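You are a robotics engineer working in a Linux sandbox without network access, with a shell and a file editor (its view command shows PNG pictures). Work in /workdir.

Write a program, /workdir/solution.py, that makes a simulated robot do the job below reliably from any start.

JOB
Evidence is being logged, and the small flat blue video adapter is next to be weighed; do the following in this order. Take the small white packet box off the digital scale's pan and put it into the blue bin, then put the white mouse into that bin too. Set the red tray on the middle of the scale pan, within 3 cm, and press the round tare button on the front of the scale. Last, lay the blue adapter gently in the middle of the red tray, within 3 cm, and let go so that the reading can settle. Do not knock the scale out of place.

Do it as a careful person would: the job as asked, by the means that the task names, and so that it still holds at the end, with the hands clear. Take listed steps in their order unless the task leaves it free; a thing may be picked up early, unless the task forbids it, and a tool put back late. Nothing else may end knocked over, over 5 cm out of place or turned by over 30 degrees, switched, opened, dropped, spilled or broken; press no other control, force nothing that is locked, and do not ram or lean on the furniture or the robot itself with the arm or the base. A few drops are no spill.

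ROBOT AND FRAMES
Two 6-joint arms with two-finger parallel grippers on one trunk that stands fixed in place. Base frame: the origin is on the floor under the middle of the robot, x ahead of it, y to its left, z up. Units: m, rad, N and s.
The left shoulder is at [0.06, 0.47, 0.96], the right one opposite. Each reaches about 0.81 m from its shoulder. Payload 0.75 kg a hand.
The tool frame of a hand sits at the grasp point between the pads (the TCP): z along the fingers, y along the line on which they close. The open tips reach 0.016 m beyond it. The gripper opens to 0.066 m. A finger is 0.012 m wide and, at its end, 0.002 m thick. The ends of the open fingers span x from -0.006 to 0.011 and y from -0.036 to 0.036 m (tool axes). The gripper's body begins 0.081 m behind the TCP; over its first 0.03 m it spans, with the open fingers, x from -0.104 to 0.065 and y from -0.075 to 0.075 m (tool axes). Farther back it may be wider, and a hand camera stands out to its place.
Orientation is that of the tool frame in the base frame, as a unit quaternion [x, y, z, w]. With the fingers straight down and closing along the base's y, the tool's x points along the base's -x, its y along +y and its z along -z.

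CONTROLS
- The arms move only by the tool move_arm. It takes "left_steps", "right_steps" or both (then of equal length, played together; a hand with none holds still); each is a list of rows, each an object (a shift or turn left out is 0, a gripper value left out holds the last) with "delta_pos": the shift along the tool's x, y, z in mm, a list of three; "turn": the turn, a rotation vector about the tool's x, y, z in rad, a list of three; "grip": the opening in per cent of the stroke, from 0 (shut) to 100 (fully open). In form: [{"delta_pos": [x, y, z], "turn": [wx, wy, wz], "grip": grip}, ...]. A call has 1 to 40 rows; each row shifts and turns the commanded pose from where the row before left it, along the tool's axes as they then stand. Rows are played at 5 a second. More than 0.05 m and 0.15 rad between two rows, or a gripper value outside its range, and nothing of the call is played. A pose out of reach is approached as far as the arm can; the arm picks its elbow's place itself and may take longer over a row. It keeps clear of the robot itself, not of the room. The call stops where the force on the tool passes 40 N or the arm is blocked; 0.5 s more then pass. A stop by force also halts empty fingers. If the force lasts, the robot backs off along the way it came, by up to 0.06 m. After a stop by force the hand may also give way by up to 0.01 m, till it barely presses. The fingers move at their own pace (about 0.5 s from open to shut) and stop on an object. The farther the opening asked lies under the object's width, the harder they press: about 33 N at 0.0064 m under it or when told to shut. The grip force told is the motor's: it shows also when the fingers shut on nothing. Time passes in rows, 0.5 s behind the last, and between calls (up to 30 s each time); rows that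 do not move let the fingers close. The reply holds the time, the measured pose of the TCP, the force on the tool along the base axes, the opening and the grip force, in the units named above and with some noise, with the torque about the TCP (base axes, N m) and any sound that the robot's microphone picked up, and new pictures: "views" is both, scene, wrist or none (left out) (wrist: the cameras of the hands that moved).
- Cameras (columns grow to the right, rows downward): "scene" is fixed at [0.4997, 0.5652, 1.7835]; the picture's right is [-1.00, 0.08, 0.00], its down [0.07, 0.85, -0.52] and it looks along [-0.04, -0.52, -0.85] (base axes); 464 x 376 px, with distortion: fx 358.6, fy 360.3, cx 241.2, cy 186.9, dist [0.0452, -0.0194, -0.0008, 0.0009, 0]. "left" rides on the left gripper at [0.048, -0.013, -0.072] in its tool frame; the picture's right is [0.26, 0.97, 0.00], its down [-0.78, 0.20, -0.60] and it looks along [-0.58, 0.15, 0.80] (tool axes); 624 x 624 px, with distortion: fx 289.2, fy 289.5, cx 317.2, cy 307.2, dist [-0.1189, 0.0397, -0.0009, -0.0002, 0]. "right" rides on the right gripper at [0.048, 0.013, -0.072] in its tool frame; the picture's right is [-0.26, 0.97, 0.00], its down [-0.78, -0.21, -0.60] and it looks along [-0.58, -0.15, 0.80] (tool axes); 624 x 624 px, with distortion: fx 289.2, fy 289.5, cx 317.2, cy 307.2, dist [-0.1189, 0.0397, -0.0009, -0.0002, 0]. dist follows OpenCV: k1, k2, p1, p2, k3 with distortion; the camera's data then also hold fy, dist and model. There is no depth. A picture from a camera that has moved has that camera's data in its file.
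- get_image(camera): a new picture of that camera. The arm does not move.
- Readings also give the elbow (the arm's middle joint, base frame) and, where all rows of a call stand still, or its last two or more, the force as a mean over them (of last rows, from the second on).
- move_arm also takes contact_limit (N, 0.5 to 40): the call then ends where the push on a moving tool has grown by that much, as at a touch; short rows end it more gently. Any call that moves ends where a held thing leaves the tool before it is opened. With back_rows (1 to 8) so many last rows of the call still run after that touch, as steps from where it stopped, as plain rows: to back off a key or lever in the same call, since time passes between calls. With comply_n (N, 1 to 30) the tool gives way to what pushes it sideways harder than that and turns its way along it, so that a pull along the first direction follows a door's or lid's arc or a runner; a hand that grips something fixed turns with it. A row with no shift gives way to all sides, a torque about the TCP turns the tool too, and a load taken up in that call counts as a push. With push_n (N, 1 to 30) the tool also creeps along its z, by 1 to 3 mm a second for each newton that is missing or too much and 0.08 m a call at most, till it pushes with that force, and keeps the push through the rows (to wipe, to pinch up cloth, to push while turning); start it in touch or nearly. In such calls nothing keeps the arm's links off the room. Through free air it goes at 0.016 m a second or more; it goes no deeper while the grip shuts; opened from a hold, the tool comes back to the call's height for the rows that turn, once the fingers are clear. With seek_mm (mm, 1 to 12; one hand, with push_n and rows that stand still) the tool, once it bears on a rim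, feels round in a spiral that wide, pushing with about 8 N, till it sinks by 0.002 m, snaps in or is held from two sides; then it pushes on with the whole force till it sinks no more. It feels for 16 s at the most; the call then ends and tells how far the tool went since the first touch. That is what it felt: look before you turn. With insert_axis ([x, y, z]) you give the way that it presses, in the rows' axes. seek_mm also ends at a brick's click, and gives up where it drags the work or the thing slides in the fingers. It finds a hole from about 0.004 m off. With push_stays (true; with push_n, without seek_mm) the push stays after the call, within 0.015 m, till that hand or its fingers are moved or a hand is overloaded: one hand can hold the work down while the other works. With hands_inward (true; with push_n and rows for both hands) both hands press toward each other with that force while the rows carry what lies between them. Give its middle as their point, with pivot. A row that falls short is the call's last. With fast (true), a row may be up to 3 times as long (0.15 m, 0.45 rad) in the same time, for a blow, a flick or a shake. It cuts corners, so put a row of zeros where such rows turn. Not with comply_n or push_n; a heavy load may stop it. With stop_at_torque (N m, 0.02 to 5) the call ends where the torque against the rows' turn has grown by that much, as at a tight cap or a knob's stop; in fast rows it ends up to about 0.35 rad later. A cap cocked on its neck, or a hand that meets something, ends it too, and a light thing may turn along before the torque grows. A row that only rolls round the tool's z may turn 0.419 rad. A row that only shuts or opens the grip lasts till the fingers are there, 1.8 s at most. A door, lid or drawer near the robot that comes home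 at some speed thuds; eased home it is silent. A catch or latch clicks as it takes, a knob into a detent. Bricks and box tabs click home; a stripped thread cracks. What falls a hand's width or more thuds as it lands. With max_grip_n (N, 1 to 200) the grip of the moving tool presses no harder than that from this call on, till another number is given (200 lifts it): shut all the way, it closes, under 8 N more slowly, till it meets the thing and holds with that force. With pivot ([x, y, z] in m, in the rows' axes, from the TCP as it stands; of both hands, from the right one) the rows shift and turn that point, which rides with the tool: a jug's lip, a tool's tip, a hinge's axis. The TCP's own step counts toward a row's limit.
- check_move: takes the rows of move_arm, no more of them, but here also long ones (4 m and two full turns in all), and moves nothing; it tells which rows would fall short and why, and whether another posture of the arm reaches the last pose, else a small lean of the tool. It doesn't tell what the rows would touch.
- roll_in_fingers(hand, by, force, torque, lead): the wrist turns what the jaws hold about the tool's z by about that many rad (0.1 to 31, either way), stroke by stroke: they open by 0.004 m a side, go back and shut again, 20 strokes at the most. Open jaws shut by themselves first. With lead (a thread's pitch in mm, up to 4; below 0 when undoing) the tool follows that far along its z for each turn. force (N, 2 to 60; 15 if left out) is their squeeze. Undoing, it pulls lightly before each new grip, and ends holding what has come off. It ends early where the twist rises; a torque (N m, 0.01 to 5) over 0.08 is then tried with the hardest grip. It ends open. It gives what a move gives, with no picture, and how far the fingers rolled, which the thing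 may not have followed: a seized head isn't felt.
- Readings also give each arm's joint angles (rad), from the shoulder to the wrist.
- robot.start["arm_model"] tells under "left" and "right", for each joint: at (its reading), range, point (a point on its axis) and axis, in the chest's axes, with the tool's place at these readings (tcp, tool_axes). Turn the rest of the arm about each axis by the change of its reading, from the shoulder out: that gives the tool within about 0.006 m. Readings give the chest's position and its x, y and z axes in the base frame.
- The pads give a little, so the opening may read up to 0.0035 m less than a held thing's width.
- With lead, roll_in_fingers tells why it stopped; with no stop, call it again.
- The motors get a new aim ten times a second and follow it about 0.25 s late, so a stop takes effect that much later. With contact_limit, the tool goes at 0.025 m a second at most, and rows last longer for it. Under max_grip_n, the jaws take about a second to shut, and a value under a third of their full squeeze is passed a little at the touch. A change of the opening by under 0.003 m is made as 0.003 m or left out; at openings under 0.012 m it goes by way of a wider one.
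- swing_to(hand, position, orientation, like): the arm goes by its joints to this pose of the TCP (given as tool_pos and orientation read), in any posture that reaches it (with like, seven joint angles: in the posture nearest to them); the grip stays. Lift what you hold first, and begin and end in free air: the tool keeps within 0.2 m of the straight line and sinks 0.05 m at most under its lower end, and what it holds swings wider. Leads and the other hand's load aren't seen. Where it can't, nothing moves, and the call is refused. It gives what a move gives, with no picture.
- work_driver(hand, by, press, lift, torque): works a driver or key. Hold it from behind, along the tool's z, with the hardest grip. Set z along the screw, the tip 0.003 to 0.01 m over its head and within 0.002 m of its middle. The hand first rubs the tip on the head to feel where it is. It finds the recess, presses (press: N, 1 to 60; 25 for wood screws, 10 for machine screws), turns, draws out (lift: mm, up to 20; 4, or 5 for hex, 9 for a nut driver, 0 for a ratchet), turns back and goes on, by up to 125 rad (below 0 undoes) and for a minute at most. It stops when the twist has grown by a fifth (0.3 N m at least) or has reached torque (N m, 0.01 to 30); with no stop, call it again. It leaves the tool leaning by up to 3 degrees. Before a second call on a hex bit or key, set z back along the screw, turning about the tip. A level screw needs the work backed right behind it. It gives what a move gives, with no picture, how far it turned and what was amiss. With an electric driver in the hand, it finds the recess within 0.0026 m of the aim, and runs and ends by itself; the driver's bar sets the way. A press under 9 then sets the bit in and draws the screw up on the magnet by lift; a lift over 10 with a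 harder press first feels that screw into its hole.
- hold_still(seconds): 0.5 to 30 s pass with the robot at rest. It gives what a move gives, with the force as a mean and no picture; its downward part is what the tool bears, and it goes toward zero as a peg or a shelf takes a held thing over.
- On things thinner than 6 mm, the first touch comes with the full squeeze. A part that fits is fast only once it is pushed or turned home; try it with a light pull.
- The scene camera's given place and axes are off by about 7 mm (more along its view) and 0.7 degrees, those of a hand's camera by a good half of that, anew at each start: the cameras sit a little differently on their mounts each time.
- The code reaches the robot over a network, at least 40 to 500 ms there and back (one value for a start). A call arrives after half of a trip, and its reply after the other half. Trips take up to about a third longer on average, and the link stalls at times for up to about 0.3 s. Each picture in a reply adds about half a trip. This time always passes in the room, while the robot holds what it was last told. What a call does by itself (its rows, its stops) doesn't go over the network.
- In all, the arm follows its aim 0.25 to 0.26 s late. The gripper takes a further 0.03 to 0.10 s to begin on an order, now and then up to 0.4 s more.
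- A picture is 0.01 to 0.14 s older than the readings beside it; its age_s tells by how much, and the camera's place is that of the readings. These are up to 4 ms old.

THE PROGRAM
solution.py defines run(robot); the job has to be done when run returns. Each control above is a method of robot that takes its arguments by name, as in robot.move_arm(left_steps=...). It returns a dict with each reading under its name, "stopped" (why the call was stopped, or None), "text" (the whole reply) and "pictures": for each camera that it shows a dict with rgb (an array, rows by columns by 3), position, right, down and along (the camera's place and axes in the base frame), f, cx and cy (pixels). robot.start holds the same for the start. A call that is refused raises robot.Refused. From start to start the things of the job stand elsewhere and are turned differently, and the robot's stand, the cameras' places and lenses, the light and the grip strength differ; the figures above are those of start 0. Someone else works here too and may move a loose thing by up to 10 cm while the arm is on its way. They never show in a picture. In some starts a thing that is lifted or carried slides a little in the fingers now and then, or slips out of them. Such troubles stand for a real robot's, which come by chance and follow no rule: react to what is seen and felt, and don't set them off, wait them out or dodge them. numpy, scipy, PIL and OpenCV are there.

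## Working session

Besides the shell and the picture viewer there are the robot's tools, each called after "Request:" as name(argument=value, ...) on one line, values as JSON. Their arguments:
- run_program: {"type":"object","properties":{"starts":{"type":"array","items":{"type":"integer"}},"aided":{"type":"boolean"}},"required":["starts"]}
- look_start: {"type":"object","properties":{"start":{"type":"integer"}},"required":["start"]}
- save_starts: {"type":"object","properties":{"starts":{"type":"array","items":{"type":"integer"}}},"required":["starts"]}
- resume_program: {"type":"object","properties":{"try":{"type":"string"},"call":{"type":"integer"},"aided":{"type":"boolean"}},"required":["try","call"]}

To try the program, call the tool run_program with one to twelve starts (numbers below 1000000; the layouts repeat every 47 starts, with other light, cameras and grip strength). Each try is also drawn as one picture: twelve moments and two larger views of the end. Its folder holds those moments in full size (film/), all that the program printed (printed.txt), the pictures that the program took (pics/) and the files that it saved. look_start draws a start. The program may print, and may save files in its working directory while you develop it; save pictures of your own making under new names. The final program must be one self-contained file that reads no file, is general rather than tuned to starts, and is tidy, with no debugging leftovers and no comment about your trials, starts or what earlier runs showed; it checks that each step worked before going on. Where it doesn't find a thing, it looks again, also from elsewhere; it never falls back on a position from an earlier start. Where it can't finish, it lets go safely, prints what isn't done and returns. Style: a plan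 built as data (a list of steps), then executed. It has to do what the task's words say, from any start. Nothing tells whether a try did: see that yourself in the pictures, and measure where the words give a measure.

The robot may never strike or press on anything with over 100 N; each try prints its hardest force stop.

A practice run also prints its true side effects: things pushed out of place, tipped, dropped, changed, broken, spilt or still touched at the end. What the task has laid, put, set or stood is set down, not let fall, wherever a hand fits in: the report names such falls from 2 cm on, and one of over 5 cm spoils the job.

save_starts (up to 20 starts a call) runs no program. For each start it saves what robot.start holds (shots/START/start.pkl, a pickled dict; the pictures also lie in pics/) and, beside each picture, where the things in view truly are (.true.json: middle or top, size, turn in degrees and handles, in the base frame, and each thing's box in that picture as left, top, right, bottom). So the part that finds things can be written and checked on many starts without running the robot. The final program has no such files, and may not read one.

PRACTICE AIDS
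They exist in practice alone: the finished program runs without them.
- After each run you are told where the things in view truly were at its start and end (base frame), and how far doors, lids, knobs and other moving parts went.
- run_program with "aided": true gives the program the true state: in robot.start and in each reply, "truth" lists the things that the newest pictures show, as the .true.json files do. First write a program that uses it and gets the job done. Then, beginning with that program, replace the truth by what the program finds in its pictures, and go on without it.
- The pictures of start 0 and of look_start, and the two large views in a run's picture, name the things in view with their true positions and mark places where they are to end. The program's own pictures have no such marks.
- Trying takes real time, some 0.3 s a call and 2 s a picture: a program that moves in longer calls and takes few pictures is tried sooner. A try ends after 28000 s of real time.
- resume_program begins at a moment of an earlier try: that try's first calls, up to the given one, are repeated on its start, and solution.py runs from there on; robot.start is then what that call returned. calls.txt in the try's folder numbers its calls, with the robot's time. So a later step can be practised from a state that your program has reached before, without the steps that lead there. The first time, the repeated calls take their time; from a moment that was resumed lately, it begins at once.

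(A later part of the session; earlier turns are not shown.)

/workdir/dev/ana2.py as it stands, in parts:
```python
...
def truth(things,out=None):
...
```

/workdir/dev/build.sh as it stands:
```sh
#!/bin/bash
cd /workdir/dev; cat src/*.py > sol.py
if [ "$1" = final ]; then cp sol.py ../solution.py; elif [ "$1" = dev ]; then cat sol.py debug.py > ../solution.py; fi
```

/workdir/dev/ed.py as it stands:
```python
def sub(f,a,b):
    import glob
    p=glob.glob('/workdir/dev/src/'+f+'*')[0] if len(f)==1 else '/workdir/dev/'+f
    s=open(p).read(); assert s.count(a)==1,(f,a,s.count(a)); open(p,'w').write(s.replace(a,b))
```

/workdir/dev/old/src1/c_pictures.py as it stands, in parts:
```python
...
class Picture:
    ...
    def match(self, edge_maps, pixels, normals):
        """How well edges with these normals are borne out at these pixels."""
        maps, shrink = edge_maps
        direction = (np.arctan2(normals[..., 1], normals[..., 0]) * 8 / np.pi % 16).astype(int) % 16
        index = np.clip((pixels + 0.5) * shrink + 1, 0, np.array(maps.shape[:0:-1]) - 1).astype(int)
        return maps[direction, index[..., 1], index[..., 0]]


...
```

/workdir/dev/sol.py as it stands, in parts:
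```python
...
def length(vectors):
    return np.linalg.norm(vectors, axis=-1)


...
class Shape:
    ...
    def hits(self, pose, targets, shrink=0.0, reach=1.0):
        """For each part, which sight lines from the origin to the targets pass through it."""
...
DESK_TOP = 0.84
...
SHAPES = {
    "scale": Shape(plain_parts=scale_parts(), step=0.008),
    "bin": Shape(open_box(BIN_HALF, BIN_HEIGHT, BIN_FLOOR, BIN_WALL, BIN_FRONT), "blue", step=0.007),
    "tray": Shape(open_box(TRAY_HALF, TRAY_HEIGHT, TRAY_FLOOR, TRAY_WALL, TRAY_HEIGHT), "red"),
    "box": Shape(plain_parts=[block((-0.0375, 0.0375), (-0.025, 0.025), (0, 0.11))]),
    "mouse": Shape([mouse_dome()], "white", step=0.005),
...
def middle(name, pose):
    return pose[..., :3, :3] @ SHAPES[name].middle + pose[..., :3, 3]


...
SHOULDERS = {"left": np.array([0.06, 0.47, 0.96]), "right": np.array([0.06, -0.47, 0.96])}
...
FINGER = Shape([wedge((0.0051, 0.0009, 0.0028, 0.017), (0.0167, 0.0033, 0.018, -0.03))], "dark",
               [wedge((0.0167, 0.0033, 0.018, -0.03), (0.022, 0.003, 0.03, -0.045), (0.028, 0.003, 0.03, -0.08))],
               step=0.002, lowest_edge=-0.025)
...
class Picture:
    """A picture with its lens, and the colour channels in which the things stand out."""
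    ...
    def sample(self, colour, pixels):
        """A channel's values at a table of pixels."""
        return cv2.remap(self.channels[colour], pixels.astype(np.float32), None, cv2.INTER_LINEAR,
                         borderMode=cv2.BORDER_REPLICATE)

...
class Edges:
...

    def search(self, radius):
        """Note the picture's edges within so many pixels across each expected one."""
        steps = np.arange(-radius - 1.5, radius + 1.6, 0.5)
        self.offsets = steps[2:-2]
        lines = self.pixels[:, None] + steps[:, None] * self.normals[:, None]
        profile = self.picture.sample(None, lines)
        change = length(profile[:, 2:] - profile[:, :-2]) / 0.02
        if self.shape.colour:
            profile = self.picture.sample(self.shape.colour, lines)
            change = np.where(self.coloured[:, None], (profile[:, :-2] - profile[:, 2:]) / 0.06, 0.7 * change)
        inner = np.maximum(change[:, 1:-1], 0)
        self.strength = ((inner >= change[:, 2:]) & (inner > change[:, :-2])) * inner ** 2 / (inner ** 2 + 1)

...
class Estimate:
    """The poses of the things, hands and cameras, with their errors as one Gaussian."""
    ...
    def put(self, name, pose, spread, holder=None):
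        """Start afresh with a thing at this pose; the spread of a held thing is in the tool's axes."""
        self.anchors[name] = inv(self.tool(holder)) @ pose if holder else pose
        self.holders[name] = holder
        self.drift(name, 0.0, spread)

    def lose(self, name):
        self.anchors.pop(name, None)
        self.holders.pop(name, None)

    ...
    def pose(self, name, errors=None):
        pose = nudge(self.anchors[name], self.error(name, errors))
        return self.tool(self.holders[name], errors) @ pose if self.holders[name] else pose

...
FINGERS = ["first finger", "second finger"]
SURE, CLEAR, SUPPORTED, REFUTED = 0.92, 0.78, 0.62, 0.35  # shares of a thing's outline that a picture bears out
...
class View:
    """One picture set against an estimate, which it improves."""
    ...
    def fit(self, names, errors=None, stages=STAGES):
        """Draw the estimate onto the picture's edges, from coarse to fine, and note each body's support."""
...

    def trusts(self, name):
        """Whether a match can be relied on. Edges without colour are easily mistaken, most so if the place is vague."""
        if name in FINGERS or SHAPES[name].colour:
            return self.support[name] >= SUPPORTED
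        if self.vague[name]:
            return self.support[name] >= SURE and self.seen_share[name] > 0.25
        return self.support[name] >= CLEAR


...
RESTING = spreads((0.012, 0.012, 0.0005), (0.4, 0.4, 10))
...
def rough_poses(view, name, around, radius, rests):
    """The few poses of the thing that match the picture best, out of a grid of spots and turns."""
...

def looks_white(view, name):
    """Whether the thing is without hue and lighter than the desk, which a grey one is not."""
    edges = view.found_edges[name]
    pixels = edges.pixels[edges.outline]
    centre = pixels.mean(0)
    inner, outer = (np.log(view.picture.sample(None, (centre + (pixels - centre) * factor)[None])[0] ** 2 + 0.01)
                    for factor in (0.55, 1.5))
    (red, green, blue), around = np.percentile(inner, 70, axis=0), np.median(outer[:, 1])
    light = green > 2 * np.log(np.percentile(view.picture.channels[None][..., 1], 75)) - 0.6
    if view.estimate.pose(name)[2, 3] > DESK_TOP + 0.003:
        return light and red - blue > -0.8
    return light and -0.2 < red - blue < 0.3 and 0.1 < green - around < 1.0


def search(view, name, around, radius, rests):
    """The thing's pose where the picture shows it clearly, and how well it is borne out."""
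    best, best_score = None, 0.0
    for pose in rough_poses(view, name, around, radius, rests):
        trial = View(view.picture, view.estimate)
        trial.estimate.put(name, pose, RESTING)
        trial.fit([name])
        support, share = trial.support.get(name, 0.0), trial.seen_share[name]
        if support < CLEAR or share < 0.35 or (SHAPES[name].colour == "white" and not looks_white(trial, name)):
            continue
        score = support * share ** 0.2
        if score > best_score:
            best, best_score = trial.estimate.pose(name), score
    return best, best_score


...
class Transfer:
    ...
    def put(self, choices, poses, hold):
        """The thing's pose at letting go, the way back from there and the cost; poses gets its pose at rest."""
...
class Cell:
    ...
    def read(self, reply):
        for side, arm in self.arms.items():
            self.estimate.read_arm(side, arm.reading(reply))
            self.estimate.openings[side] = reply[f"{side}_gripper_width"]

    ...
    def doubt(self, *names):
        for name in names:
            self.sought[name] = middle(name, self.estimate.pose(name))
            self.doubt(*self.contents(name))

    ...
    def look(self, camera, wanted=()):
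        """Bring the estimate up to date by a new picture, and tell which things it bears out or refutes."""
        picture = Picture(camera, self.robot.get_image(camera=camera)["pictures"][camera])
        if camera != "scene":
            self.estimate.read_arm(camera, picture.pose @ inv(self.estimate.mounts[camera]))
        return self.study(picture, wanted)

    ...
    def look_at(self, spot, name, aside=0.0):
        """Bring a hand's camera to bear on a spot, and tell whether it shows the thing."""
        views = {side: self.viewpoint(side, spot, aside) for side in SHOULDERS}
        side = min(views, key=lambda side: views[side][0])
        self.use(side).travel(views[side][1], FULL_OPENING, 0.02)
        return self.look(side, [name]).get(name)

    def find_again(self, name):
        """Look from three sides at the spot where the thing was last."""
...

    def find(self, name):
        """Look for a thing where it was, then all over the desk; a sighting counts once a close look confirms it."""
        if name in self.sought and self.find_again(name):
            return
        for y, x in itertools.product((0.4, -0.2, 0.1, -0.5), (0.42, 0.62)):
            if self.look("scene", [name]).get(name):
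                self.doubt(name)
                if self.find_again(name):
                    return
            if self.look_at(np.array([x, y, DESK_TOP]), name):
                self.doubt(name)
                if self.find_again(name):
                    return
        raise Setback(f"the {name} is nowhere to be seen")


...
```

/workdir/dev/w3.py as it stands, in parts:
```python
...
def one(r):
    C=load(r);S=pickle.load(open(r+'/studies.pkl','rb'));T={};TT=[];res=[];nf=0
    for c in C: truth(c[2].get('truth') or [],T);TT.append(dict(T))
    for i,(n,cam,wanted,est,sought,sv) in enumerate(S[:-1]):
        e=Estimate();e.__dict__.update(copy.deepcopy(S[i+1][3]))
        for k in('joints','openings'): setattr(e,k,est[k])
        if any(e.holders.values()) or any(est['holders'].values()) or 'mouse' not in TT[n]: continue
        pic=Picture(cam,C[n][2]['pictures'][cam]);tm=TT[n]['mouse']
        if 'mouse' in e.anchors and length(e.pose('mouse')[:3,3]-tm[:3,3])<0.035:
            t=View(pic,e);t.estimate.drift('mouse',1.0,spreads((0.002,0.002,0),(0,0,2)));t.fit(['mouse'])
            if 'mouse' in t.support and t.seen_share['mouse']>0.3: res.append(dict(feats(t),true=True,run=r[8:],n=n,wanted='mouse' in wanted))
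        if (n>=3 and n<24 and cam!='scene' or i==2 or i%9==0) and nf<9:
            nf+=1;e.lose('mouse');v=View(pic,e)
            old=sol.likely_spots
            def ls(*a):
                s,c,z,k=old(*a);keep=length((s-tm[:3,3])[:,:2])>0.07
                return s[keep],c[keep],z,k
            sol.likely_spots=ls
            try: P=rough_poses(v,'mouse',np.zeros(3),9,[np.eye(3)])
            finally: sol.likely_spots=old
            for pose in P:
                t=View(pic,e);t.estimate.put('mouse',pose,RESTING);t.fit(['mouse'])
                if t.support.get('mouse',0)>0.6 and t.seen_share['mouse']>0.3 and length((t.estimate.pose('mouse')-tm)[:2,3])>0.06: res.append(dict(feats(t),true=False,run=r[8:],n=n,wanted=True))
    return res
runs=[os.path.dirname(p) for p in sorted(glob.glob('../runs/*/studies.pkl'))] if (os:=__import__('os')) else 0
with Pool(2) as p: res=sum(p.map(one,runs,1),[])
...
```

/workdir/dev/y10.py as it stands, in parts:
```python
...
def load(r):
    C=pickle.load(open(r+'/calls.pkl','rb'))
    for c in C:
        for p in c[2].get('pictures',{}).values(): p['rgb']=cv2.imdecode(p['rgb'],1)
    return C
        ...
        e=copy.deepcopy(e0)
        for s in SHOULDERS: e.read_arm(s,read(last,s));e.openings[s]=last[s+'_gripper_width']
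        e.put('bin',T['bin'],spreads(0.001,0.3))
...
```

```bash
cd /workdir/dev && cat > w5.py <<'E'
from w4 import *
seen=set()
for x in R:
    f=x['f']
    if not x['true'] and x['white'] and x['sup']>0.78 and f['light']>-0.1:
        key=(x['run'],x['n'],*np.round(x['pos'][:2]/0.04))
        if key in seen: continue
        seen.add(key)
        print(x['run'],x['n'],x['cam'],x['pos'],'share %.2f size %.0f'%(x['share'],x['size']),' '.join('%s %.2f'%kv for kv in f.items()))
print()
for x in R:
    f=x['f']
    if x['true'] and x['lvl']=='desk' and (f['bdesk']<0.2 or x['sup']<0.89 or f['light']<0.15 or f['gar']<0.2): print(x['run'],x['n'],x['cam'],x['pos'],'share %.2f size %.0f'%(x['share'],x['size']),' '.join('%s %.2f'%kv for kv in f.items()))
E
python3 w5.py
```

```text
014_start19 0 scene [ 0.64 -0.27  0.84] share 0.58 size 11 sup 0.96 rb 0.05 gar 0.81 light -0.05 lightb 0.10 bdesk 0.31 gdesk 0.27 hue -0.11 lob 0.17 blue -0.66 dist 1.59
014_start20 0 scene [ 0.46 -0.27  0.84] share 0.37 size 12 sup 1.00 rb 0.04 gar 0.89 light 0.31 lightb 0.40 bdesk 0.35 gdesk 0.25 hue -0.16 lob 0.31 blue -0.36 dist 1.46
014_start20 0 scene [ 0.46 -0.27  0.84] share 0.31 size 11 sup 1.00 rb 0.04 gar 0.87 light 0.31 lightb 0.40 bdesk 0.32 gdesk 0.23 hue -0.15 lob 0.29 blue -0.36 dist 1.46
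014_start21 0 scene [ 0.67 -0.66  0.84] share 0.34 size 5 sup 0.93 rb 0.07 gar 0.30 light -0.07 lightb -0.02 bdesk 0.41 gdesk 0.31 hue -0.17 lob 0.37 blue -0.58 dist 1.76
014_start21 7 right [ 0.45 -0.03  0.94] share 0.42 size 50 sup 0.81 rb 0.11 gar 0.92 light 0.40 lightb 0.57 bdesk 0.81 gdesk 0.95 hue 0.08 lob 0.80 blue -0.59 dist 0.23
014_start21 94 right [ 0.79 -0.27  0.84] share 0.42 size 24 sup 0.89 rb 0.19 gar 0.90 light 0.56 lightb 0.90 bdesk 0.50 gdesk 0.35 hue -0.22 lob 0.49 blue -0.50 dist 0.52
014_start22 0 scene [ 0.5  -0.05  0.94] share 0.47 size 15 sup 1.00 rb 0.03 gar 0.53 light 0.34 lightb 0.40 bdesk 0.43 gdesk 0.43 hue -0.05 lob 0.41 blue -0.39 dist 1.03
014_start24 0 scene [0.43 0.74 0.84] share 1.00 size 11 sup 0.97 rb -0.16 gar 0.59 light 0.13 lightb 0.27 bdesk 0.31 gdesk 0.17 hue -0.30 lob 0.25 blue -0.44 dist 1.60
014_start24 0 scene [0.43 0.74 0.84] share 1.00 size 11 sup 0.81 rb -0.17 gar 0.54 light 0.13 lightb 0.27 bdesk 0.32 gdesk 0.14 hue -0.34 lob 0.26 blue -0.44 dist 1.60
014_start25 0 scene [ 0.54 -0.06  0.94] share 0.48 size 16 sup 1.00 rb -0.07 gar 0.85 light 0.35 lightb 0.46 bdesk 0.63 gdesk 0.61 hue -0.12 lob 0.62 blue -0.17 dist 1.00
014_start30 0 scene [0.66 0.61 0.84] share 0.50 size 11 sup 0.99 rb 0.10 gar 0.55 light -0.04 lightb 0.04 bdesk 0.28 gdesk 0.08 hue -0.33 lob -0.06 blue -0.75 dist 1.53
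014_start30 9 right [0.77 0.66 0.84] share 0.37 size 7 sup 1.00 rb 0.19 gar 0.81 light 0.36 lightb 0.49 bdesk 0.07 gdesk 0.04 hue -0.06 lob 0.04 blue -0.31 dist 0.95
014_start34 0 scene [0.61 0.02 0.94] share 0.45 size 10 sup 1.00 rb 0.04 gar 1.10 light 0.37 lightb 0.52 bdesk 0.60 gdesk 0.51 hue -0.21 lob 0.54 blue -0.13 dist 1.21
014_start34 0 scene [0.57 0.07 0.94] share 0.36 size 16 sup 1.00 rb -0.00 gar 0.83 light 0.49 lightb 0.65 bdesk 0.58 gdesk 0.52 hue -0.14 lob 0.58 blue 0.01 dist 1.17
014_start34 10 right [0.67 0.32 0.94] share 0.32 size 14 sup 0.98 rb 0.00 gar 0.33 light 0.47 lightb 0.59 bdesk 0.50 gdesk 0.45 hue -0.17 lob 0.43 blue -0.02 dist 0.64
014_start34 10 right [0.8  0.58 0.84] share 0.33 size 10 sup 1.00 rb -0.01 gar 0.49 light 0.48 lightb 0.61 bdesk 0.16 gdesk 0.11 hue -0.06 lob 0.06 blue 0.00 dist 0.95
014_start6 189 left [ 0.57 -0.59  0.84] share 1.00 size 15 sup 0.87 rb -0.05 gar 0.22 light -0.02 lightb 0.04 bdesk -0.04 gdesk -0.22 hue -0.32 lob -0.20 blue -0.64 dist 0.82
014_start9 0 scene [ 0.73 -0.53  0.84] share 1.00 size 11 sup 0.93 rb 0.21 gar 0.68 light -0.09 lightb -0.00 bdesk 0.09 gdesk 0.43 hue 0.38 lob -0.03 blue -0.64 dist 1.74
015_start29 0 scene [ 0.5  -0.29  0.84] share 0.36 size 10 sup 1.00 rb 0.13 gar 0.92 light 0.27 lightb 0.41 bdesk 0.23 gdesk 0.25 hue 0.05 lob 0.22 blue -0.26 dist 1.34
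015_start29 0 scene [ 0.51 -0.02  0.95] share 0.33 size 17 sup 1.00 rb 0.02 gar 0.68 light 0.45 lightb 0.64 bdesk 0.37 gdesk 0.34 hue -0.07 lob 0.29 blue -0.03 dist 1.06
015_start32 0 scene [ 0.53 -0.01  0.94] share 0.38 size 16 sup 1.00 rb -0.03 gar 1.02 light 0.61 lightb 0.82 bdesk 0.83 gdesk 0.66 hue -0.24 lob 0.83 blue -0.05 dist 1.20
015_start33 0 scene [0.52 0.04 0.94] share 0.35 size 16 sup 1.00 rb -0.00 gar 0.97 light 0.64 lightb 0.88 bdesk 0.84 gdesk 0.65 hue -0.31 lob 0.83 blue 0.01 dist 1.18
015_start33 112 right [0.44 0.68 0.84] share 1.00 size 21 sup 0.78 rb 0.08 gar 0.72 light 0.31 lightb 0.47 bdesk -0.04 gdesk -0.10 hue -0.14 lob -0.24 blue -0.40 dist 0.69
015_start33 112 right [0.42 0.71 0.84] share 1.00 size 15 sup 0.82 rb 0.07 gar 0.49 light 0.50 lightb 0.66 bdesk 0.06 gdesk -0.01 hue -0.10 lob -0.03 blue -0.21 dist 0.72
015_start37 4 right [ 0.84 -0.19  0.84] share 0.64 size 16 sup 0.83 rb 0.29 gar 0.78 light 0.02 lightb -0.03 bdesk 0.06 gdesk 0.69 hue 0.74 lob 0.03 blue -0.56 dist 0.72
015_start37 6 left [0.7  0.21 0.84] share 0.38 size 10 sup 0.81 rb -0.08 gar 0.37 light 0.05 lightb 0.18 bdesk 0.39 gdesk 0.14 hue -0.40 lob 0.35 blue -0.23 dist 0.64
015_start37 11 right [0.47 0.43 0.84] share 0.35 size 8 sup 0.99 rb -0.02 gar 0.54 light 0.36 lightb 0.47 bdesk 0.28 gdesk 0.21 hue -0.13 lob 0.14 blue -0.06 dist 0.80
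015_start38 0 scene [ 0.52 -0.21  0.84] share 0.40 size 11 sup 1.00 rb 0.15 gar 0.40 light 0.30 lightb 0.41 bdesk 0.44 gdesk 0.36 hue -0.16 lob 0.44 blue -0.20 dist 1.40
015_start39 0 scene [0.41 0.73 0.84] share 1.00 size 13 sup 0.79 rb -0.19 gar 0.70 light 0.22 lightb 0.44 bdesk 0.34 gdesk 0.12 hue -0.40 lob 0.25 blue -0.45 dist 1.54
015_start40 0 scene [0.59 0.11 0.94] share 0.37 size 6 sup 1.00 rb 0.21 gar 0.62 light 0.31 lightb 0.39 bdesk 0.62 gdesk 0.54 hue -0.31 lob 0.37 blue -0.43 dist 1.85
016_start1 0 scene [ 0.24 -0.3   0.84] share 1.00 size 17 sup 0.83 rb 0.17 gar 0.29 light -0.04 lightb 0.02 bdesk -0.04 gdesk -0.03 hue 0.01 lob -0.12 blue -0.92 dist 1.02
016_start2 0 scene [ 0.54 -0.03  0.94] share 0.41 size 15 sup 1.00 rb 0.19 gar 1.42 light 0.37 lightb 0.50 bdesk 0.64 gdesk 0.61 hue -0.17 lob 0.62 blue -0.23 dist 1.23
016_start2 0 scene [ 0.54 -0.03  0.94] share 0.32 size 13 sup 1.00 rb 0.18 gar 1.14 light 0.35 lightb 0.50 bdesk 0.65 gdesk 0.56 hue -0.19 lob 0.63 blue -0.24 dist 1.23
016_start3 6 left [0.66 0.21 0.84] share 0.30 size 8 sup 1.00 rb 0.06 gar 0.19 light -0.09 lightb -0.01 bdesk 0.14 gdesk -0.05 hue -0.31 lob 0.14 blue -0.74 dist 0.60
016_start40 0 scene [0.59 0.11 0.94] share 0.37 size 6 sup 1.00 rb 0.21 gar 0.62 light 0.31 lightb 0.39 bdesk 0.62 gdesk 0.54 hue -0.31 lob 0.37 blue -0.43 dist 1.85
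016_start42 0 scene [ 0.49 -0.21  0.84] share 0.38 size 14 sup 1.00 rb 0.01 gar 0.66 light 0.35 lightb 0.34 bdesk 0.24 gdesk 0.22 hue -0.04 lob 0.23 blue -0.16 dist 1.55
016_start42 14 right [ 0.8  -0.17  0.84] share 0.67 size 22 sup 0.78 rb 0.29 gar 0.90 light 0.17 lightb 0.26 bdesk -0.06 gdesk 0.03 hue 0.11 lob -0.06 blue -0.78 dist 0.55
016_start43 0 scene [ 0.56 -0.03  0.95] share 0.38 size 12 sup 1.00 rb 0.09 gar 1.16 light 0.32 lightb 0.45 bdesk 0.58 gdesk 0.48 hue -0.21 lob 0.57 blue -0.23 dist 1.23
016_start43 0 scene [0.53 0.01 0.95] share 0.30 size 14 sup 1.00 rb -0.05 gar 0.88 light 0.39 lightb 0.60 bdesk 0.64 gdesk 0.50 hue -0.28 lob 0.64 blue -0.08 dist 1.19
016_start43 9 right [0.73 0.75 0.84] share 0.42 size 9 sup 1.00 rb 0.08 gar 0.67 light 0.43 lightb 0.55 bdesk 0.19 gdesk 0.16 hue -0.07 lob 0.19 blue -0.20 dist 1.11
016_start44 0 scene [0.5  0.   0.94] share 0.35 size 15 sup 1.00 rb 0.02 gar 0.72 light 0.59 lightb 0.70 bdesk 0.60 gdesk 0.53 hue -0.17 lob 0.60 blue -0.01 dist 1.05
016_start44 0 scene [0.5  0.   0.94] share 0.37 size 15 sup 1.00 rb 0.02 gar 0.72 light 0.59 lightb 0.70 bdesk 0.61 gdesk 0.52 hue -0.18 lob 0.58 blue -0.01 dist 1.05
016_start46 0 scene [ 0.56 -0.04  0.94] share 0.40 size 17 sup 1.00 rb 0.09 gar 0.93 light 0.35 lightb 0.49 bdesk 0.62 gdesk 0.55 hue -0.25 lob 0.61 blue -0.44 dist 1.22
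016_start5 0 scene [0.44 0.74 0.84] share 0.87 size 11 sup 0.92 rb -0.15 gar 0.50 light 0.10 lightb 0.24 bdesk 0.33 gdesk 0.15 hue -0.36 lob 0.28 blue -0.31 dist 1.65
016_start5 11 right [0.79 0.61 0.84] share 0.48 size 9 sup 1.00 rb 0.02 gar 0.86 light 0.54 lightb 0.73 bdesk 0.24 gdesk 0.18 hue -0.09 lob 0.11 blue -0.09 dist 1.10
016_start5 11 right [0.75 0.59 0.84] share 0.43 size 7 sup 0.99 rb 0.02 gar 0.77 light 0.42 lightb 0.61 bdesk 0.19 gdesk 0.15 hue -0.04 lob -0.10 blue -0.22 dist 1.07
016_start8 0 scene [0.44 0.74 0.84] share 1.00 size 11 sup 0.93 rb -0.18 gar 0.89 light 0.30 lightb 0.54 bdesk 0.45 gdesk 0.28 hue -0.39 lob 0.39 blue -0.33 dist 1.55
016_start8 0 scene [0.44 0.74 0.84] share 1.00 size 11 sup 0.98 rb -0.18 gar 0.93 light 0.30 lightb 0.54 bdesk 0.43 gdesk 0.24 hue -0.37 lob 0.38 blue -0.33 dist 1.56

014_start18 39 right [ 0.42 -0.22  0.84] share 1.00 size 81 sup 0.95 rb 0.11 gar 0.26 light 0.12 lightb 0.23 bdesk 0.26 gdesk 0.13 hue -0.19 lob 0.08 blue -0.26 dist 0.16
014_start6 37 left [ 0.38 -0.14  0.84] share 0.88 size 35 sup 0.84 rb 0.03 gar 0.33 light 0.34 lightb 0.39 bdesk 0.14 gdesk 0.13 hue -0.04 lob -0.07 blue -0.06 dist 0.45
014_start6 39 left [ 0.38 -0.14  0.84] share 0.63 size 26 sup 0.93 rb 0.01 gar 0.36 light 0.44 lightb 0.48 bdesk -0.03 gdesk -0.01 hue 0.01 lob -0.09 blue -0.03 dist 0.42
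015_start27 5 scene [ 0.35 -0.11  0.84] share 1.00 size 15 sup 0.86 rb 0.09 gar 0.46 light 0.15 lightb 0.15 bdesk 0.42 gdesk 0.30 hue -0.20 lob 0.14 blue -0.51 dist 1.08
015_start27 7 scene [ 0.35 -0.12  0.84] share 1.00 size 15 sup 0.87 rb 0.09 gar 0.47 light 0.15 lightb 0.15 bdesk 0.42 gdesk 0.30 hue -0.20 lob 0.14 blue -0.51 dist 1.08
015_start28 9 right [ 0.35 -0.11  0.84] share 0.53 size 41 sup 0.84 rb 0.23 gar 0.13 light 0.13 lightb 0.26 bdesk 0.19 gdesk 0.06 hue -0.17 lob 0.16 blue -0.82 dist 0.39
015_start33 34 left [ 0.35 -0.15  0.84] share 1.00 size 26 sup 0.88 rb 0.08 gar 0.34 light 0.34 lightb 0.40 bdesk 0.31 gdesk 0.22 hue -0.11 lob 0.22 blue -0.33 dist 0.47
015_start35 5 scene [ 0.41 -0.22  0.84] share 0.77 size 13 sup 0.88 rb 0.11 gar 0.32 light 0.32 lightb 0.40 bdesk 0.34 gdesk 0.23 hue -0.18 lob 0.14 blue -0.16 dist 1.41
015_start35 7 scene [ 0.41 -0.22  0.84] share 0.77 size 13 sup 0.87 rb 0.11 gar 0.33 light 0.33 lightb 0.41 bdesk 0.35 gdesk 0.24 hue -0.18 lob 0.14 blue -0.15 dist 1.41
015_start35 9 right [ 0.4  -0.21  0.84] share 0.40 size 42 sup 1.00 rb 0.15 gar 0.18 light 0.08 lightb 0.21 bdesk 0.08 gdesk 0.02 hue -0.09 lob 0.02 blue -0.86 dist 0.31
015_start36 37 right [ 0.42 -0.12  0.84] share 1.00 size 99 sup 0.88 rb 0.14 gar 0.49 light 0.37 lightb 0.43 bdesk 0.29 gdesk 0.18 hue -0.18 lob 0.03 blue -0.33 dist 0.15
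015_start39 5 scene [ 0.48 -0.2   0.84] share 1.00 size 17 sup 0.96 rb 0.13 gar 0.35 light 0.12 lightb 0.21 bdesk 0.42 gdesk 0.27 hue -0.23 lob 0.25 blue -0.63 dist 1.04
015_start39 7 scene [ 0.49 -0.2   0.84] share 1.00 size 17 sup 0.98 rb 0.13 gar 0.35 light 0.13 lightb 0.21 bdesk 0.43 gdesk 0.28 hue -0.25 lob 0.26 blue -0.63 dist 1.04
015_start39 9 right [ 0.49 -0.2   0.84] share 1.00 size 48 sup 0.88 rb 0.13 gar 0.42 light 0.52 lightb 0.67 bdesk 0.58 gdesk 0.44 hue -0.25 lob 0.43 blue -0.38 dist 0.33
015_start40 34 left [ 0.43 -0.05  0.84] share 0.37 size 18 sup 0.92 rb 0.12 gar 0.34 light 0.56 lightb 0.65 bdesk 0.10 gdesk 0.09 hue -0.03 lob 0.05 blue -0.19 dist 0.46
015_start6 36 left [ 0.38 -0.14  0.84] share 1.00 size 30 sup 0.85 rb 0.00 gar 0.31 light 0.37 lightb 0.48 bdesk 0.31 gdesk 0.18 hue -0.15 lob 0.14 blue 0.00 dist 0.47
016_start2 9 right [ 0.36 -0.14  0.84] share 0.67 size 51 sup 0.85 rb 0.15 gar 0.08 light 0.18 lightb 0.31 bdesk 0.16 gdesk 0.04 hue -0.15 lob 0.14 blue -0.86 dist 0.37
016_start3 5 scene [ 0.42 -0.19  0.84] share 1.00 size 11 sup 0.86 rb 0.13 gar 0.24 light 0.22 lightb 0.33 bdesk 0.23 gdesk 0.10 hue -0.19 lob 0.09 blue -0.25 dist 1.38
016_start40 49 left [ 0.43 -0.05  0.84] share 0.57 size 19 sup 1.00 rb 0.13 gar 0.33 light 0.48 lightb 0.55 bdesk 0.12 gdesk 0.14 hue 0.03 lob 0.08 blue -0.18 dist 0.45
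016_start40 77 right [ 0.43 -0.05  0.84] share 1.00 size 75 sup 0.89 rb 0.11 gar 0.52 light 0.27 lightb 0.33 bdesk 0.36 gdesk 0.28 hue -0.12 lob 0.19 blue -0.44 dist 0.17
016_start5 5 scene [ 0.39 -0.25  0.84] share 1.00 size 16 sup 0.93 rb 0.17 gar 0.22 light 0.05 lightb 0.05 bdesk 0.35 gdesk 0.21 hue -0.21 lob 0.21 blue -0.48 dist 1.08
016_start5 7 scene [ 0.39 -0.25  0.84] share 1.00 size 16 sup 0.92 rb 0.17 gar 0.23 light 0.05 lightb 0.05 bdesk 0.35 gdesk 0.22 hue -0.22 lob 0.21 blue -0.48 dist 1.08
```

```bash
cd /workdir/dev && python3 - <<'E'
from ed import sub
s=open('src/f_search.py').read() if __import__('os').path.exists('src/f_search.py') else None
a=s.index('def looks_white');b=s.index('def search(')
print(s[a:b])
sub('f',s[a:b],'')
sub('f','''        if support < CLEAR or share < 0.35 or (SHAPES[name].colour == "white" and not looks_white(trial, name)):
            continue
''','''        if support < CLEAR or share < 0.35 or (SHAPES[name].colour == "white" and not trial.looks_white(name)):
            continue
''')
sub('e','''    def trusts(self, name):
        """Whether a match can be relied on. Edges without colour are easily mistaken, most so if the place is vague."""
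        if name in FINGERS or SHAPES[name].colour:
            return self.support[name] >= SUPPORTED
''','''    def shades(self, name, scale):
        """The picture's colours, as logarithms, along the thing's outline scaled about its middle."""
        edges = self.found_edges[name]
        pixels = edges.pixels[edges.outline]
        return np.log(self.picture.sample(None, (scale * pixels + (1 - scale) * pixels.mean(0))[None])[0] ** 2 + 0.01)

    def on_desk(self, name):
        return not self.estimate.holders[name] and self.estimate.pose(name)[2, 3] < DESK_TOP + 0.003

    def looks_light(self, name):
        """Whether the thing is among the lightest in the picture; off the desk it may lie in shade."""
        usual = 2 * np.log(np.percentile(self.picture.channels[None][..., 1], 75))
        return np.percentile(self.shades(name, 0.55)[:, 1], 70) > usual - (0.15 if self.on_desk(name) else 0.6)

    def looks_white(self, name):
        """Whether the thing is without hue and lighter than the desk, which a grey one is not."""
        red, green, blue = np.percentile(self.shades(name, 0.55), 70, axis=0)
        plain = -0.2 < red - blue < 0.3 and 0.05 < green - np.median(self.shades(name, 1.5)[:, 1]) < 1.0
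        return self.looks_light(name) and (plain if self.on_desk(name) else red - blue > -0.8)

    def trusts(self, name):
        """Whether a match can be relied on. Edges without colour are easily mistaken, most so if the place is vague."""
        if name not in FINGERS and SHAPES[name].colour == "white" and self.on_desk(name):
            return self.support[name] >= CLEAR and self.looks_light(name)
        if name in FINGERS or SHAPES[name].colour:
            return self.support[name] >= SUPPORTED
''')
sub('i','''    def find(self, name):
        """Look for a thing where it was, then all over the desk; a sighting counts once a close look confirms it."""
        if name in self.sought and self.find_again(name):
            return
        for y, x in itertools.product((0.4, -0.2, 0.1, -0.5), (0.42, 0.62)):
            if self.look("scene", [name]).get(name):
                self.doubt(name)
                if self.find_again(name):
                    return
            if self.look_at(np.array([x, y, DESK_TOP]), name):
                self.doubt(name)
                if self.find_again(name):
                    return
''','''    def sightings(self, name):
        """Look after look for a thing: from where the hands are, then from all over the desk."""
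        for side in SHOULDERS:
            yield self.look(side, [name]).get(name)
        for y, x in itertools.product((-0.15, 0.4, 0.12, -0.45), (0.42, 0.62)):
            yield self.look("scene", [name]).get(name)
            yield self.look_at(np.array([x, y, DESK_TOP]), name)

    def find(self, name):
        """Look for a thing where it was, then everywhere; a sighting counts once a close look confirms it."""
        if name in self.sought and self.find_again(name):
            return
        for _ in filter(None, self.sightings(name)):
            self.doubt(name)
            if self.find_again(name):
                return
''')
E
bash build.sh dev; grep -n "looks_white" *.py | grep -v "^sol.py"
```

```text
def looks_white(view, name):
    """Whether the thing is without hue and lighter than the desk, which a grey one is not."""
    edges = view.found_edges[name]
    pixels = edges.pixels[edges.outline]
    centre = pixels.mean(0)
    inner, outer = (np.log(view.picture.sample(None, (centre + (pixels - centre) * factor)[None])[0] ** 2 + 0.01)
                    for factor in (0.55, 1.5))
    (red, green, blue), around = np.percentile(inner, 70, axis=0), np.median(outer[:, 1])
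    light = green > 2 * np.log(np.percentile(view.picture.channels[None][..., 1], 75)) - 0.6
    if view.estimate.pose(name)[2, 3] > DESK_TOP + 0.003:
        return light and red - blue > -0.8
    return light and -0.2 < red - blue < 0.3 and 0.1 < green - around < 1.0



w1.py:22:        if 'mouse' in t.support: print('   ',t.estimate.pose('mouse')[:3,3],'sup %.2f share %.2f'%(t.support['mouse'],t.seen_share['mouse']),stats(t),looks_white(t,'mouse'))
w2.py:11:        if name in t.support: print('   ',pose[:3,3],t.estimate.pose(name)[:3,3],'sup %.2f share %.2f'%(t.support[name],t.seen_share[name]),looks_white(t,name))
w3.py:12:    out.update(ref=2*np.log(np.percentile(pic.channels[None].reshape(-1,3),75,axis=0)),sup=t.support['mouse'],share=t.seen_share['mouse'],pos=pose[:3,3],dist=length(cam[:3,3]-pose[:3,3]),cam=pic.camera,white=looks_white(t,'mouse'),size=length(pixels.std(0)))
```

```bash
cd /workdir/dev && cat > w6.py <<'E'
from y10 import *
import sys,os
from multiprocessing import Pool
def one(r):
    C=load(r);S=pickle.load(open(r+'/studies.pkl','rb'));T={};TT=[];res=[];nf=0
    for c in C: truth(c[2].get('truth') or [],T);TT.append(dict(T))
    for i,(n,cam,wanted,est,sought,sv) in enumerate(S[:-1]):
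        if any(S[i+1][3]['holders'].values()) or any(est['holders'].values()): continue
        if not(n>=3 and n<24 and cam!='scene' or i==4 or i%11==0) or nf>=6: continue
        nf+=1;pic=Picture(cam,C[n][2]['pictures'][cam])
        for name in sys.argv[1:]:
            if name not in TT[n]: continue
            e=Estimate();e.__dict__.update(copy.deepcopy(S[i+1][3]))
            for k in('joints','openings'): setattr(e,k,est[k])
            tm=TT[n][name];e.lose(name);v=View(pic,e);old=sol.likely_spots;rad=0.16 if name in('bin','tray') else 0.08
            def ls(*a):
                s,c,z,k=old(*a);keep=length((s-tm[:3,3])[:,:2])>rad
                return s[keep],c[keep],z,k
            sol.likely_spots=ls
            try: P=rough_poses(v,name,np.zeros(3),9,[np.eye(3)])
            finally: sol.likely_spots=old
            best=None
            for pose in P:
                t=View(pic,e);t.estimate.put(name,pose,RESTING);t.fit([name])
                if t.support.get(name,0)>CLEAR and t.seen_share[name]>0.35 and length((t.estimate.pose(name)-tm)[:2,3])>0.06 and (not best or t.support[name]>best.support[name]): best=t
            if best:
                p=best.estimate.pose(name)[:3,3]
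                res.append('%s %s %d %s %s sup %.2f share %.2f dist %.2f'%(name,r[8:],n,cam,p,best.support[name],best.seen_share[name],length(pic.pose[:3,3]-p)))
    return res
runs=[os.path.dirname(p) for p in sorted(glob.glob('../runs/*/studies.pkl'))]
with Pool(2) as p: res=sum(p.map(one,runs,1),[])
print('\n'.join(sorted(res)))
E
OMP_NUM_THREADS=1 python3 w6.py adapter tray bin > w6.txt; cut -d' ' -f1,4 w6.txt | sort | uniq -c; head -70 w6.txt
```

```text
      6 adapter left
     89 adapter right
      5 adapter scene
adapter 014_start18 11 right [ 0.781 -0.468  0.84 ] sup 1.00 share 0.37 dist 0.71
adapter 014_start18 4 right [ 0.589 -0.373  0.844] sup 0.94 share 0.40 dist 0.48
adapter 014_start18 7 right [ 0.805 -0.335  0.84 ] sup 1.00 share 0.38 dist 0.45
adapter 014_start19 11 right [ 0.856 -0.543  0.84 ] sup 1.00 share 0.45 dist 0.81
adapter 014_start19 4 right [ 0.783 -0.273  0.84 ] sup 1.00 share 0.45 dist 0.65
adapter 014_start19 7 right [ 0.799 -0.107  0.84 ] sup 0.87 share 0.36 dist 0.45
adapter 014_start20 10 right [ 0.777 -0.274  0.84 ] sup 1.00 share 0.38 dist 0.58
adapter 014_start20 6 scene [ 0.556 -0.224  0.844] sup 0.84 share 0.53 dist 1.40
adapter 014_start20 8 right [ 0.844 -0.337  0.84 ] sup 0.95 share 0.37 dist 0.52
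adapter 014_start21 11 right [ 0.738 -0.233  0.84 ] sup 0.97 share 0.38 dist 0.53
adapter 014_start21 9 right [ 0.691 -0.098  0.84 ] sup 0.80 share 0.37 dist 0.53
adapter 014_start22 12 right [ 0.842 -0.548  0.84 ] sup 1.00 share 0.44 dist 0.80
adapter 014_start22 4 right [ 0.782 -0.323  0.84 ] sup 1.00 share 0.36 dist 0.64
adapter 014_start22 7 right [ 0.724 -0.357  0.84 ] sup 1.00 share 0.44 dist 0.41
adapter 014_start25 12 right [ 0.793 -0.441  0.84 ] sup 1.00 share 0.38 dist 0.70
adapter 014_start25 4 right [ 0.791 -0.232  0.84 ] sup 0.95 share 0.59 dist 0.66
adapter 014_start25 9 right [ 0.767 -0.312  0.84 ] sup 1.00 share 0.50 dist 0.64
adapter 014_start30 4 right [ 0.838 -0.14   0.84 ] sup 1.00 share 0.41 dist 0.73
adapter 014_start30 7 right [0.781 0.023 0.84 ] sup 0.91 share 0.36 dist 0.48
adapter 014_start30 9 right [ 0.807 -0.232  0.84 ] sup 1.00 share 0.39 dist 0.57
adapter 014_start34 10 right [ 0.849 -0.279  0.84 ] sup 0.98 share 0.45 dist 0.60
adapter 014_start34 4 right [ 0.607 -0.246  0.844] sup 0.96 share 0.49 dist 0.52
adapter 014_start34 7 right [ 0.839 -0.265  0.84 ] sup 0.99 share 0.59 dist 0.42
adapter 014_start36 4 right [ 0.836 -0.21   0.84 ] sup 1.00 share 0.40 dist 0.71
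adapter 014_start36 7 right [ 0.782 -0.249  0.84 ] sup 1.00 share 0.47 dist 0.36
adapter 014_start6 6 scene [ 0.619 -0.023  0.84 ] sup 0.82 share 0.62 dist 1.04
adapter 014_start6 8 right [ 0.835 -0.215  0.84 ] sup 0.87 share 0.45 dist 0.38
adapter 014_start9 12 right [ 0.799 -0.517  0.84 ] sup 1.00 share 0.36 dist 0.76
adapter 014_start9 4 right [ 0.815 -0.282  0.84 ] sup 1.00 share 0.41 dist 0.67
adapter 015_start27 9 right [ 0.777 -0.351  0.84 ] sup 0.91 share 0.40 dist 0.42
adapter 015_start28 14 right [ 0.826 -0.507  0.84 ] sup 1.00 share 0.36 dist 0.77
adapter 015_start28 4 right [ 0.801 -0.279  0.84 ] sup 0.99 share 0.45 dist 0.66
adapter 015_start28 9 right [ 0.807 -0.266  0.84 ] sup 0.90 share 0.43 dist 0.42
adapter 015_start29 14 right [ 0.846 -0.398  0.84 ] sup 1.00 share 0.42 dist 0.70
adapter 015_start32 11 right [ 0.852 -0.368  0.84 ] sup 0.91 share 0.56 dist 0.76
adapter 015_start32 14 right [ 0.844 -0.516  0.84 ] sup 1.00 share 0.40 dist 0.77
adapter 015_start32 4 right [ 0.845 -0.298  0.84 ] sup 0.98 share 0.45 dist 0.70
adapter 015_start33 11 right [ 0.838 -0.193  0.84 ] sup 1.00 share 0.35 dist 0.69
adapter 015_start33 4 right [ 0.841 -0.281  0.84 ] sup 0.99 share 0.55 dist 0.69
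adapter 015_start33 9 right [ 0.809 -0.324  0.84 ] sup 1.00 share 0.47 dist 0.43
adapter 015_start35 11 right [ 0.759 -0.246  0.84 ] sup 1.00 share 0.36 dist 0.50
adapter 015_start35 14 right [ 0.806 -0.44   0.84 ] sup 1.00 share 0.41 dist 0.70
adapter 015_start35 4 right [ 0.783 -0.202  0.84 ] sup 0.94 share 0.48 dist 0.66
adapter 015_start35 9 right [ 0.719 -0.265  0.84 ] sup 0.78 share 0.49 dist 0.40
adapter 015_start36 4 right [ 0.846 -0.235  0.84 ] sup 1.00 share 0.36 dist 0.71
adapter 015_start36 9 right [ 0.784 -0.295  0.84 ] sup 1.00 share 0.38 dist 0.46
adapter 015_start37 14 right [ 0.809 -0.539  0.84 ] sup 1.00 share 0.40 dist 0.78
adapter 015_start37 4 right [ 0.77  -0.285  0.84 ] sup 1.00 share 0.51 dist 0.64
adapter 015_start38 11 right [ 0.841 -0.306  0.84 ] sup 1.00 share 0.43 dist 0.65
adapter 015_start39 11 right [ 0.591 -0.189  0.844] sup 0.82 share 0.40 dist 0.38
adapter 015_start39 4 right [ 0.835 -0.394  0.84 ] sup 1.00 share 0.38 dist 0.68
adapter 015_start39 9 right [ 0.762 -0.398  0.84 ] sup 1.00 share 0.44 dist 0.38
adapter 015_start40 0 scene [ 0.21  -0.169  0.84 ] sup 0.89 share 1.00 dist 1.86
adapter 015_start40 14 left [ 0.801 -0.272  0.84 ] sup 0.92 share 0.41 dist 0.64
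adapter 015_start40 9 right [ 0.802 -0.171  0.84 ] sup 0.99 share 0.60 dist 0.49
adapter 015_start6 10 right [ 0.822 -0.232  0.84 ] sup 0.92 share 0.39 dist 0.41
adapter 015_start6 12 right [ 0.618 -0.069  0.844] sup 0.82 share 0.38 dist 0.47
adapter 016_start1 11 right [ 0.521 -0.362  0.844] sup 0.94 share 0.43 dist 0.45
adapter 016_start1 13 right [ 0.762 -0.366  0.84 ] sup 0.99 share 0.38 dist 0.56
adapter 016_start1 4 right [ 0.795 -0.361  0.84 ] sup 1.00 share 0.47 dist 0.65
adapter 016_start1 9 right [ 0.714 -0.36   0.84 ] sup 1.00 share 0.37 dist 0.37
adapter 016_start2 11 right [ 0.812 -0.348  0.84 ] sup 0.99 share 0.37 dist 0.69
adapter 016_start2 14 right [ 0.833 -0.516  0.84 ] sup 1.00 share 0.36 dist 0.79
adapter 016_start2 4 right [ 0.838 -0.276  0.84 ] sup 1.00 share 0.42 dist 0.69
adapter 016_start2 9 right [ 0.766 -0.289  0.84 ] sup 1.00 share 0.39 dist 0.39
adapter 016_start3 10 right [ 0.783 -0.409  0.84 ] sup 0.94 share 0.40 dist 0.43
adapter 016_start3 12 right [ 0.801 -0.414  0.84 ] sup 1.00 share 0.44 dist 0.63
adapter 016_start3 14 right [ 0.813 -0.243  0.84 ] sup 0.86 share 0.37 dist 0.58
adapter 016_start3 4 right [ 0.847 -0.377  0.84 ] sup 0.99 share 0.45 dist 0.69
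adapter 016_start4 11 right [ 0.732 -0.28   0.84 ] sup 1.00 share 0.36 dist 0.56
```

```bash
cd /workdir/dev && python3 - <<'E'
from ed import sub
sub('d','''            keep[keep] = ~other.hits(place, points[keep], shrink=-0.002 if other is FINGER else 0.0005).any(0)
''','''            alike = shape.colour and shape.colour == other.colour  # its edges could pass for the body's own
            margin = 0.002 if other is FINGER else 0.012 if alike else -0.0005
            keep[keep] = ~other.hits(place, points[keep], shrink=-margin).any(0)
''')
E
bash build.sh dev; OMP_NUM_THREADS=1 python3 w6.py adapter box > w6.txt; cut -d' ' -f1,4 w6.txt | sort | uniq -c; grep adapter w6.txt | head -40; grep box w6.txt | grep -v scene | awk '$NF<0.45' | head -30
```

```text
Still running in the background as job /tmp/bash_jobs.1000/6e4396fc2c18 (pid 8484).
```

```bash
cat /tmp/bash_jobs.1000/6e4396fc2c18/stdout /tmp/bash_jobs.1000/6e4396fc2c18/stderr
```

```text
      1 adapter left
      3 adapter scene
     41 box left
    130 box right
     40 box scene
adapter 015_start40 0 scene [ 0.21  -0.169  0.84 ] sup 0.89 share 1.00 dist 1.86
adapter 016_start40 0 scene [ 0.213 -0.166  0.84 ] sup 0.90 share 1.00 dist 1.86
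adapter 016_start41 0 scene [ 0.524 -0.331  0.84 ] sup 0.86 share 0.90 dist 1.53
adapter 018_start125 6 left [ 0.537 -0.031  0.84 ] sup 0.87 share 0.37 dist 0.69
box 014_start18 11 right [ 0.617 -0.009  0.945] sup 0.83 share 1.00 dist 0.29
box 014_start18 4 right [ 0.387 -0.39   0.846] sup 0.86 share 1.00 dist 0.36
box 014_start19 11 right [ 0.613 -0.008  0.945] sup 0.80 share 1.00 dist 0.29
box 014_start19 5 left [0.252 0.382 0.84 ] sup 0.83 share 0.46 dist 0.35
box 014_start20 4 right [ 0.259 -0.342  0.84 ] sup 0.88 share 0.48 dist 0.34
box 014_start21 11 right [0.569 0.018 0.945] sup 0.89 share 1.00 dist 0.25
box 014_start21 5 left [0.261 0.367 0.84 ] sup 0.79 share 0.45 dist 0.35
box 014_start22 12 right [ 0.608 -0.055  0.84 ] sup 0.96 share 0.49 dist 0.35
box 014_start22 4 right [ 0.26  -0.344  0.84 ] sup 0.92 share 0.44 dist 0.33
box 014_start22 5 left [0.257 0.383 0.84 ] sup 0.83 share 0.48 dist 0.35
box 014_start24 4 right [ 0.368 -0.358  0.846] sup 0.90 share 0.87 dist 0.35
box 014_start24 5 left [0.255 0.397 0.84 ] sup 0.82 share 0.51 dist 0.34
box 014_start25 5 left [0.259 0.379 0.84 ] sup 0.80 share 0.46 dist 0.35
box 014_start25 9 right [ 0.202 -0.079  0.84 ] sup 0.93 share 0.60 dist 0.36
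box 014_start34 13 left [0.482 0.141 0.945] sup 0.93 share 0.47 dist 0.19
box 014_start34 5 left [0.278 0.329 0.84 ] sup 0.90 share 0.54 dist 0.37
box 014_start34 7 right [0.663 0.115 0.945] sup 0.88 share 0.49 dist 0.43
box 014_start36 5 left [0.256 0.375 0.84 ] sup 0.87 share 0.46 dist 0.35
box 014_start6 5 left [0.278 0.325 0.84 ] sup 0.91 share 0.48 dist 0.37
box 014_start9 4 right [ 0.384 -0.387  0.846] sup 0.91 share 0.81 dist 0.35
box 015_start27 11 right [ 0.246 -0.108  0.84 ] sup 0.79 share 0.97 dist 0.35
box 015_start27 13 right [0.576 0.029 0.945] sup 0.81 share 1.00 dist 0.25
box 015_start27 6 left [0.256 0.368 0.84 ] sup 0.79 share 0.45 dist 0.35
box 015_start28 14 right [ 0.697 -0.083  0.84 ] sup 0.93 share 0.55 dist 0.43
box 015_start28 6 left [0.26 0.37 0.84] sup 0.81 share 0.45 dist 0.35
box 015_start29 14 right [ 0.596 -0.001  0.945] sup 0.79 share 1.00 dist 0.27
box 015_start29 4 right [ 0.396 -0.371  0.846] sup 0.91 share 0.65 dist 0.36
box 015_start32 11 right [ 0.203 -0.094  0.84 ] sup 0.88 share 0.73 dist 0.37
box 015_start32 4 right [ 0.372 -0.354  0.846] sup 0.81 share 0.87 dist 0.35
box 015_start32 9 right [ 0.817 -0.29   0.84 ] sup 0.84 share 0.37 dist 0.43
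```

```bash
cd /workdir/dev && python3 - <<'E'
import re,glob,numpy as np
np.set_printoptions(precision=2,suppress=True,linewidth=200)
tr=[]
for f in sorted(glob.glob('../runs/01[4-8]*/dbg.txt')):
    for l in open(f):
        m=re.match(r"#(\d+) look (\w+) \[.*'box'.*\].*\| box[?!]? ([\d.-]+)/([\d.]+) \((-?\d+) (-?\d+) (-?\d+) y(-?\d+)\)",l)
        if m and np.hypot(int(m[5]),int(m[6]))<25 and float(m[4])>=0.35: tr.append((float(m[3]),float(m[4]),m[2],f[8:-8],m[1]))
for cam in('scene','left','right'):
    x=[t[0] for t in tr if t[2]==cam];print(cam,len(x),np.percentile(x,[0,2,5,10,25,50]))
print(sorted(tr)[:14])
fa=[(float(m[1]),float(m[2]),float(m[3])) for l in open('w6.txt') if l.startswith('box') and 'scene' not in l for m in [re.search(r'sup ([\d.]+) share ([\d.]+) dist ([\d.]+)',l)]]
fa=np.array(fa)
for t in(0.78,0.85,0.9,0.92,0.95): print(t,(fa[:,0]>t).sum(),((fa[:,0]>t)&(fa[:,2]<0.45)).sum(),((fa[:,0]>t)&(fa[:,2]<0.45)&(fa[:,1]>0.6)).sum())
E
```

```text
scene 37 [0.98 0.99 0.99 1.   1.   1.  ]
left 39 [0.91 0.94 0.96 0.98 0.99 1.  ]
right 89 [0.97 0.97 0.98 0.99 1.   1.  ]
[(0.91, 1.0, 'left', '016_start41', '17'), (0.95, 1.0, 'left', '016_start40', '25'), (0.96, 1.0, 'left', '015_start40', '34'), (0.97, 0.7, 'right', '014_start34', '43'), (0.97, 0.8, 'right', '016_start40', '57'), (0.97, 1.0, 'left', '016_start40', '49'), (0.97, 1.0, 'right', '014_start30', '39'), (0.98, 0.6, 'right', '014_start6', '64'), (0.98, 0.6, 'right', '016_start46', '22'), (0.98, 0.7, 'right', '015_start32', '18'), (0.98, 0.9, 'left', '014_start30', '12'), (0.98, 0.9, 'left', '014_start34', '35'), (0.98, 0.9, 'left', '015_start6', '19'), (0.98, 1.0, 'left', '015_start40', '17')]
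0.78 170 59 25
0.85 123 36 16
0.9 71 16 3
0.92 52 10 1
0.95 29 3 0
```

```bash
cd /workdir/dev && python3 - <<'E'
from ed import sub
sub('f','''    best, best_score = None, 0.0
    for pose in rough_poses''','''    best, best_score, needed = None, 0.0, SURE if name == "box" else CLEAR  # many edges could pass for a box's
    for pose in rough_poses''')
sub('f','''        if support < CLEAR or share < 0.35''','''        if support < needed or share < 0.35''')
E
bash build.sh dev; awk 'length>120{print FILENAME": "FNR}' sol.py; OMP_NUM_THREADS=1 timeout 500 python3 fake.py | tail -2; OMP_NUM_THREADS=1 python3 rp.py '016_start4*' '016_start1'
```

```text
press the tare button 792 0.19405198097229004
put the adapter into the tray 1062 3.6718270778656006
016_start4 [4 4 4 3 2 2] |  sca(0 -2) bin(1 -3) tra(-1 -3) box(0 -2) mou(-1 -3) ada(-0 -2)
016_start40 [4 4 3 3 2 1] |  sca(4 -4) bin(4 -4) tra(3 -4) box(3 -3) mou(2 -3) ada(5 -3)
016_start41 [5 5 4 3 3 3] |  sca(3 0) bin(5 1) tra(6 -1) box(3 1) mou(5 -1) ada(0 3)
016_start42 [4 5 3 3 3 3] |  sca(10 -6) bin(11 -8) tra(9 -5) box(10 -7) mou(9 -7) ada(11 -4)
016_start43 [6 6 5 4 4 4] |  sca(5 3) bin(8 2) tra(8 0) box(7 3) mou(8 1) ada(13 -15)
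016_start44 [4 5 4 2 1 2] |  sca(6 1) bin(6 0) tra(6 1) box(6 2) mou(6 1) ada(7 3)
016_start46 [7 7 5 5 5 4 4 4] |  sca(6 2) bin(9 2) tra(8 -1) box(7 1) mou(6 -1) ada(4 3)
016_start1 [4 4 5 4 4 4] |  sca(9 -2) bin(7 -4) tra(6 -5) box(9 -3) mou(5 -2) ada(12 2)
```

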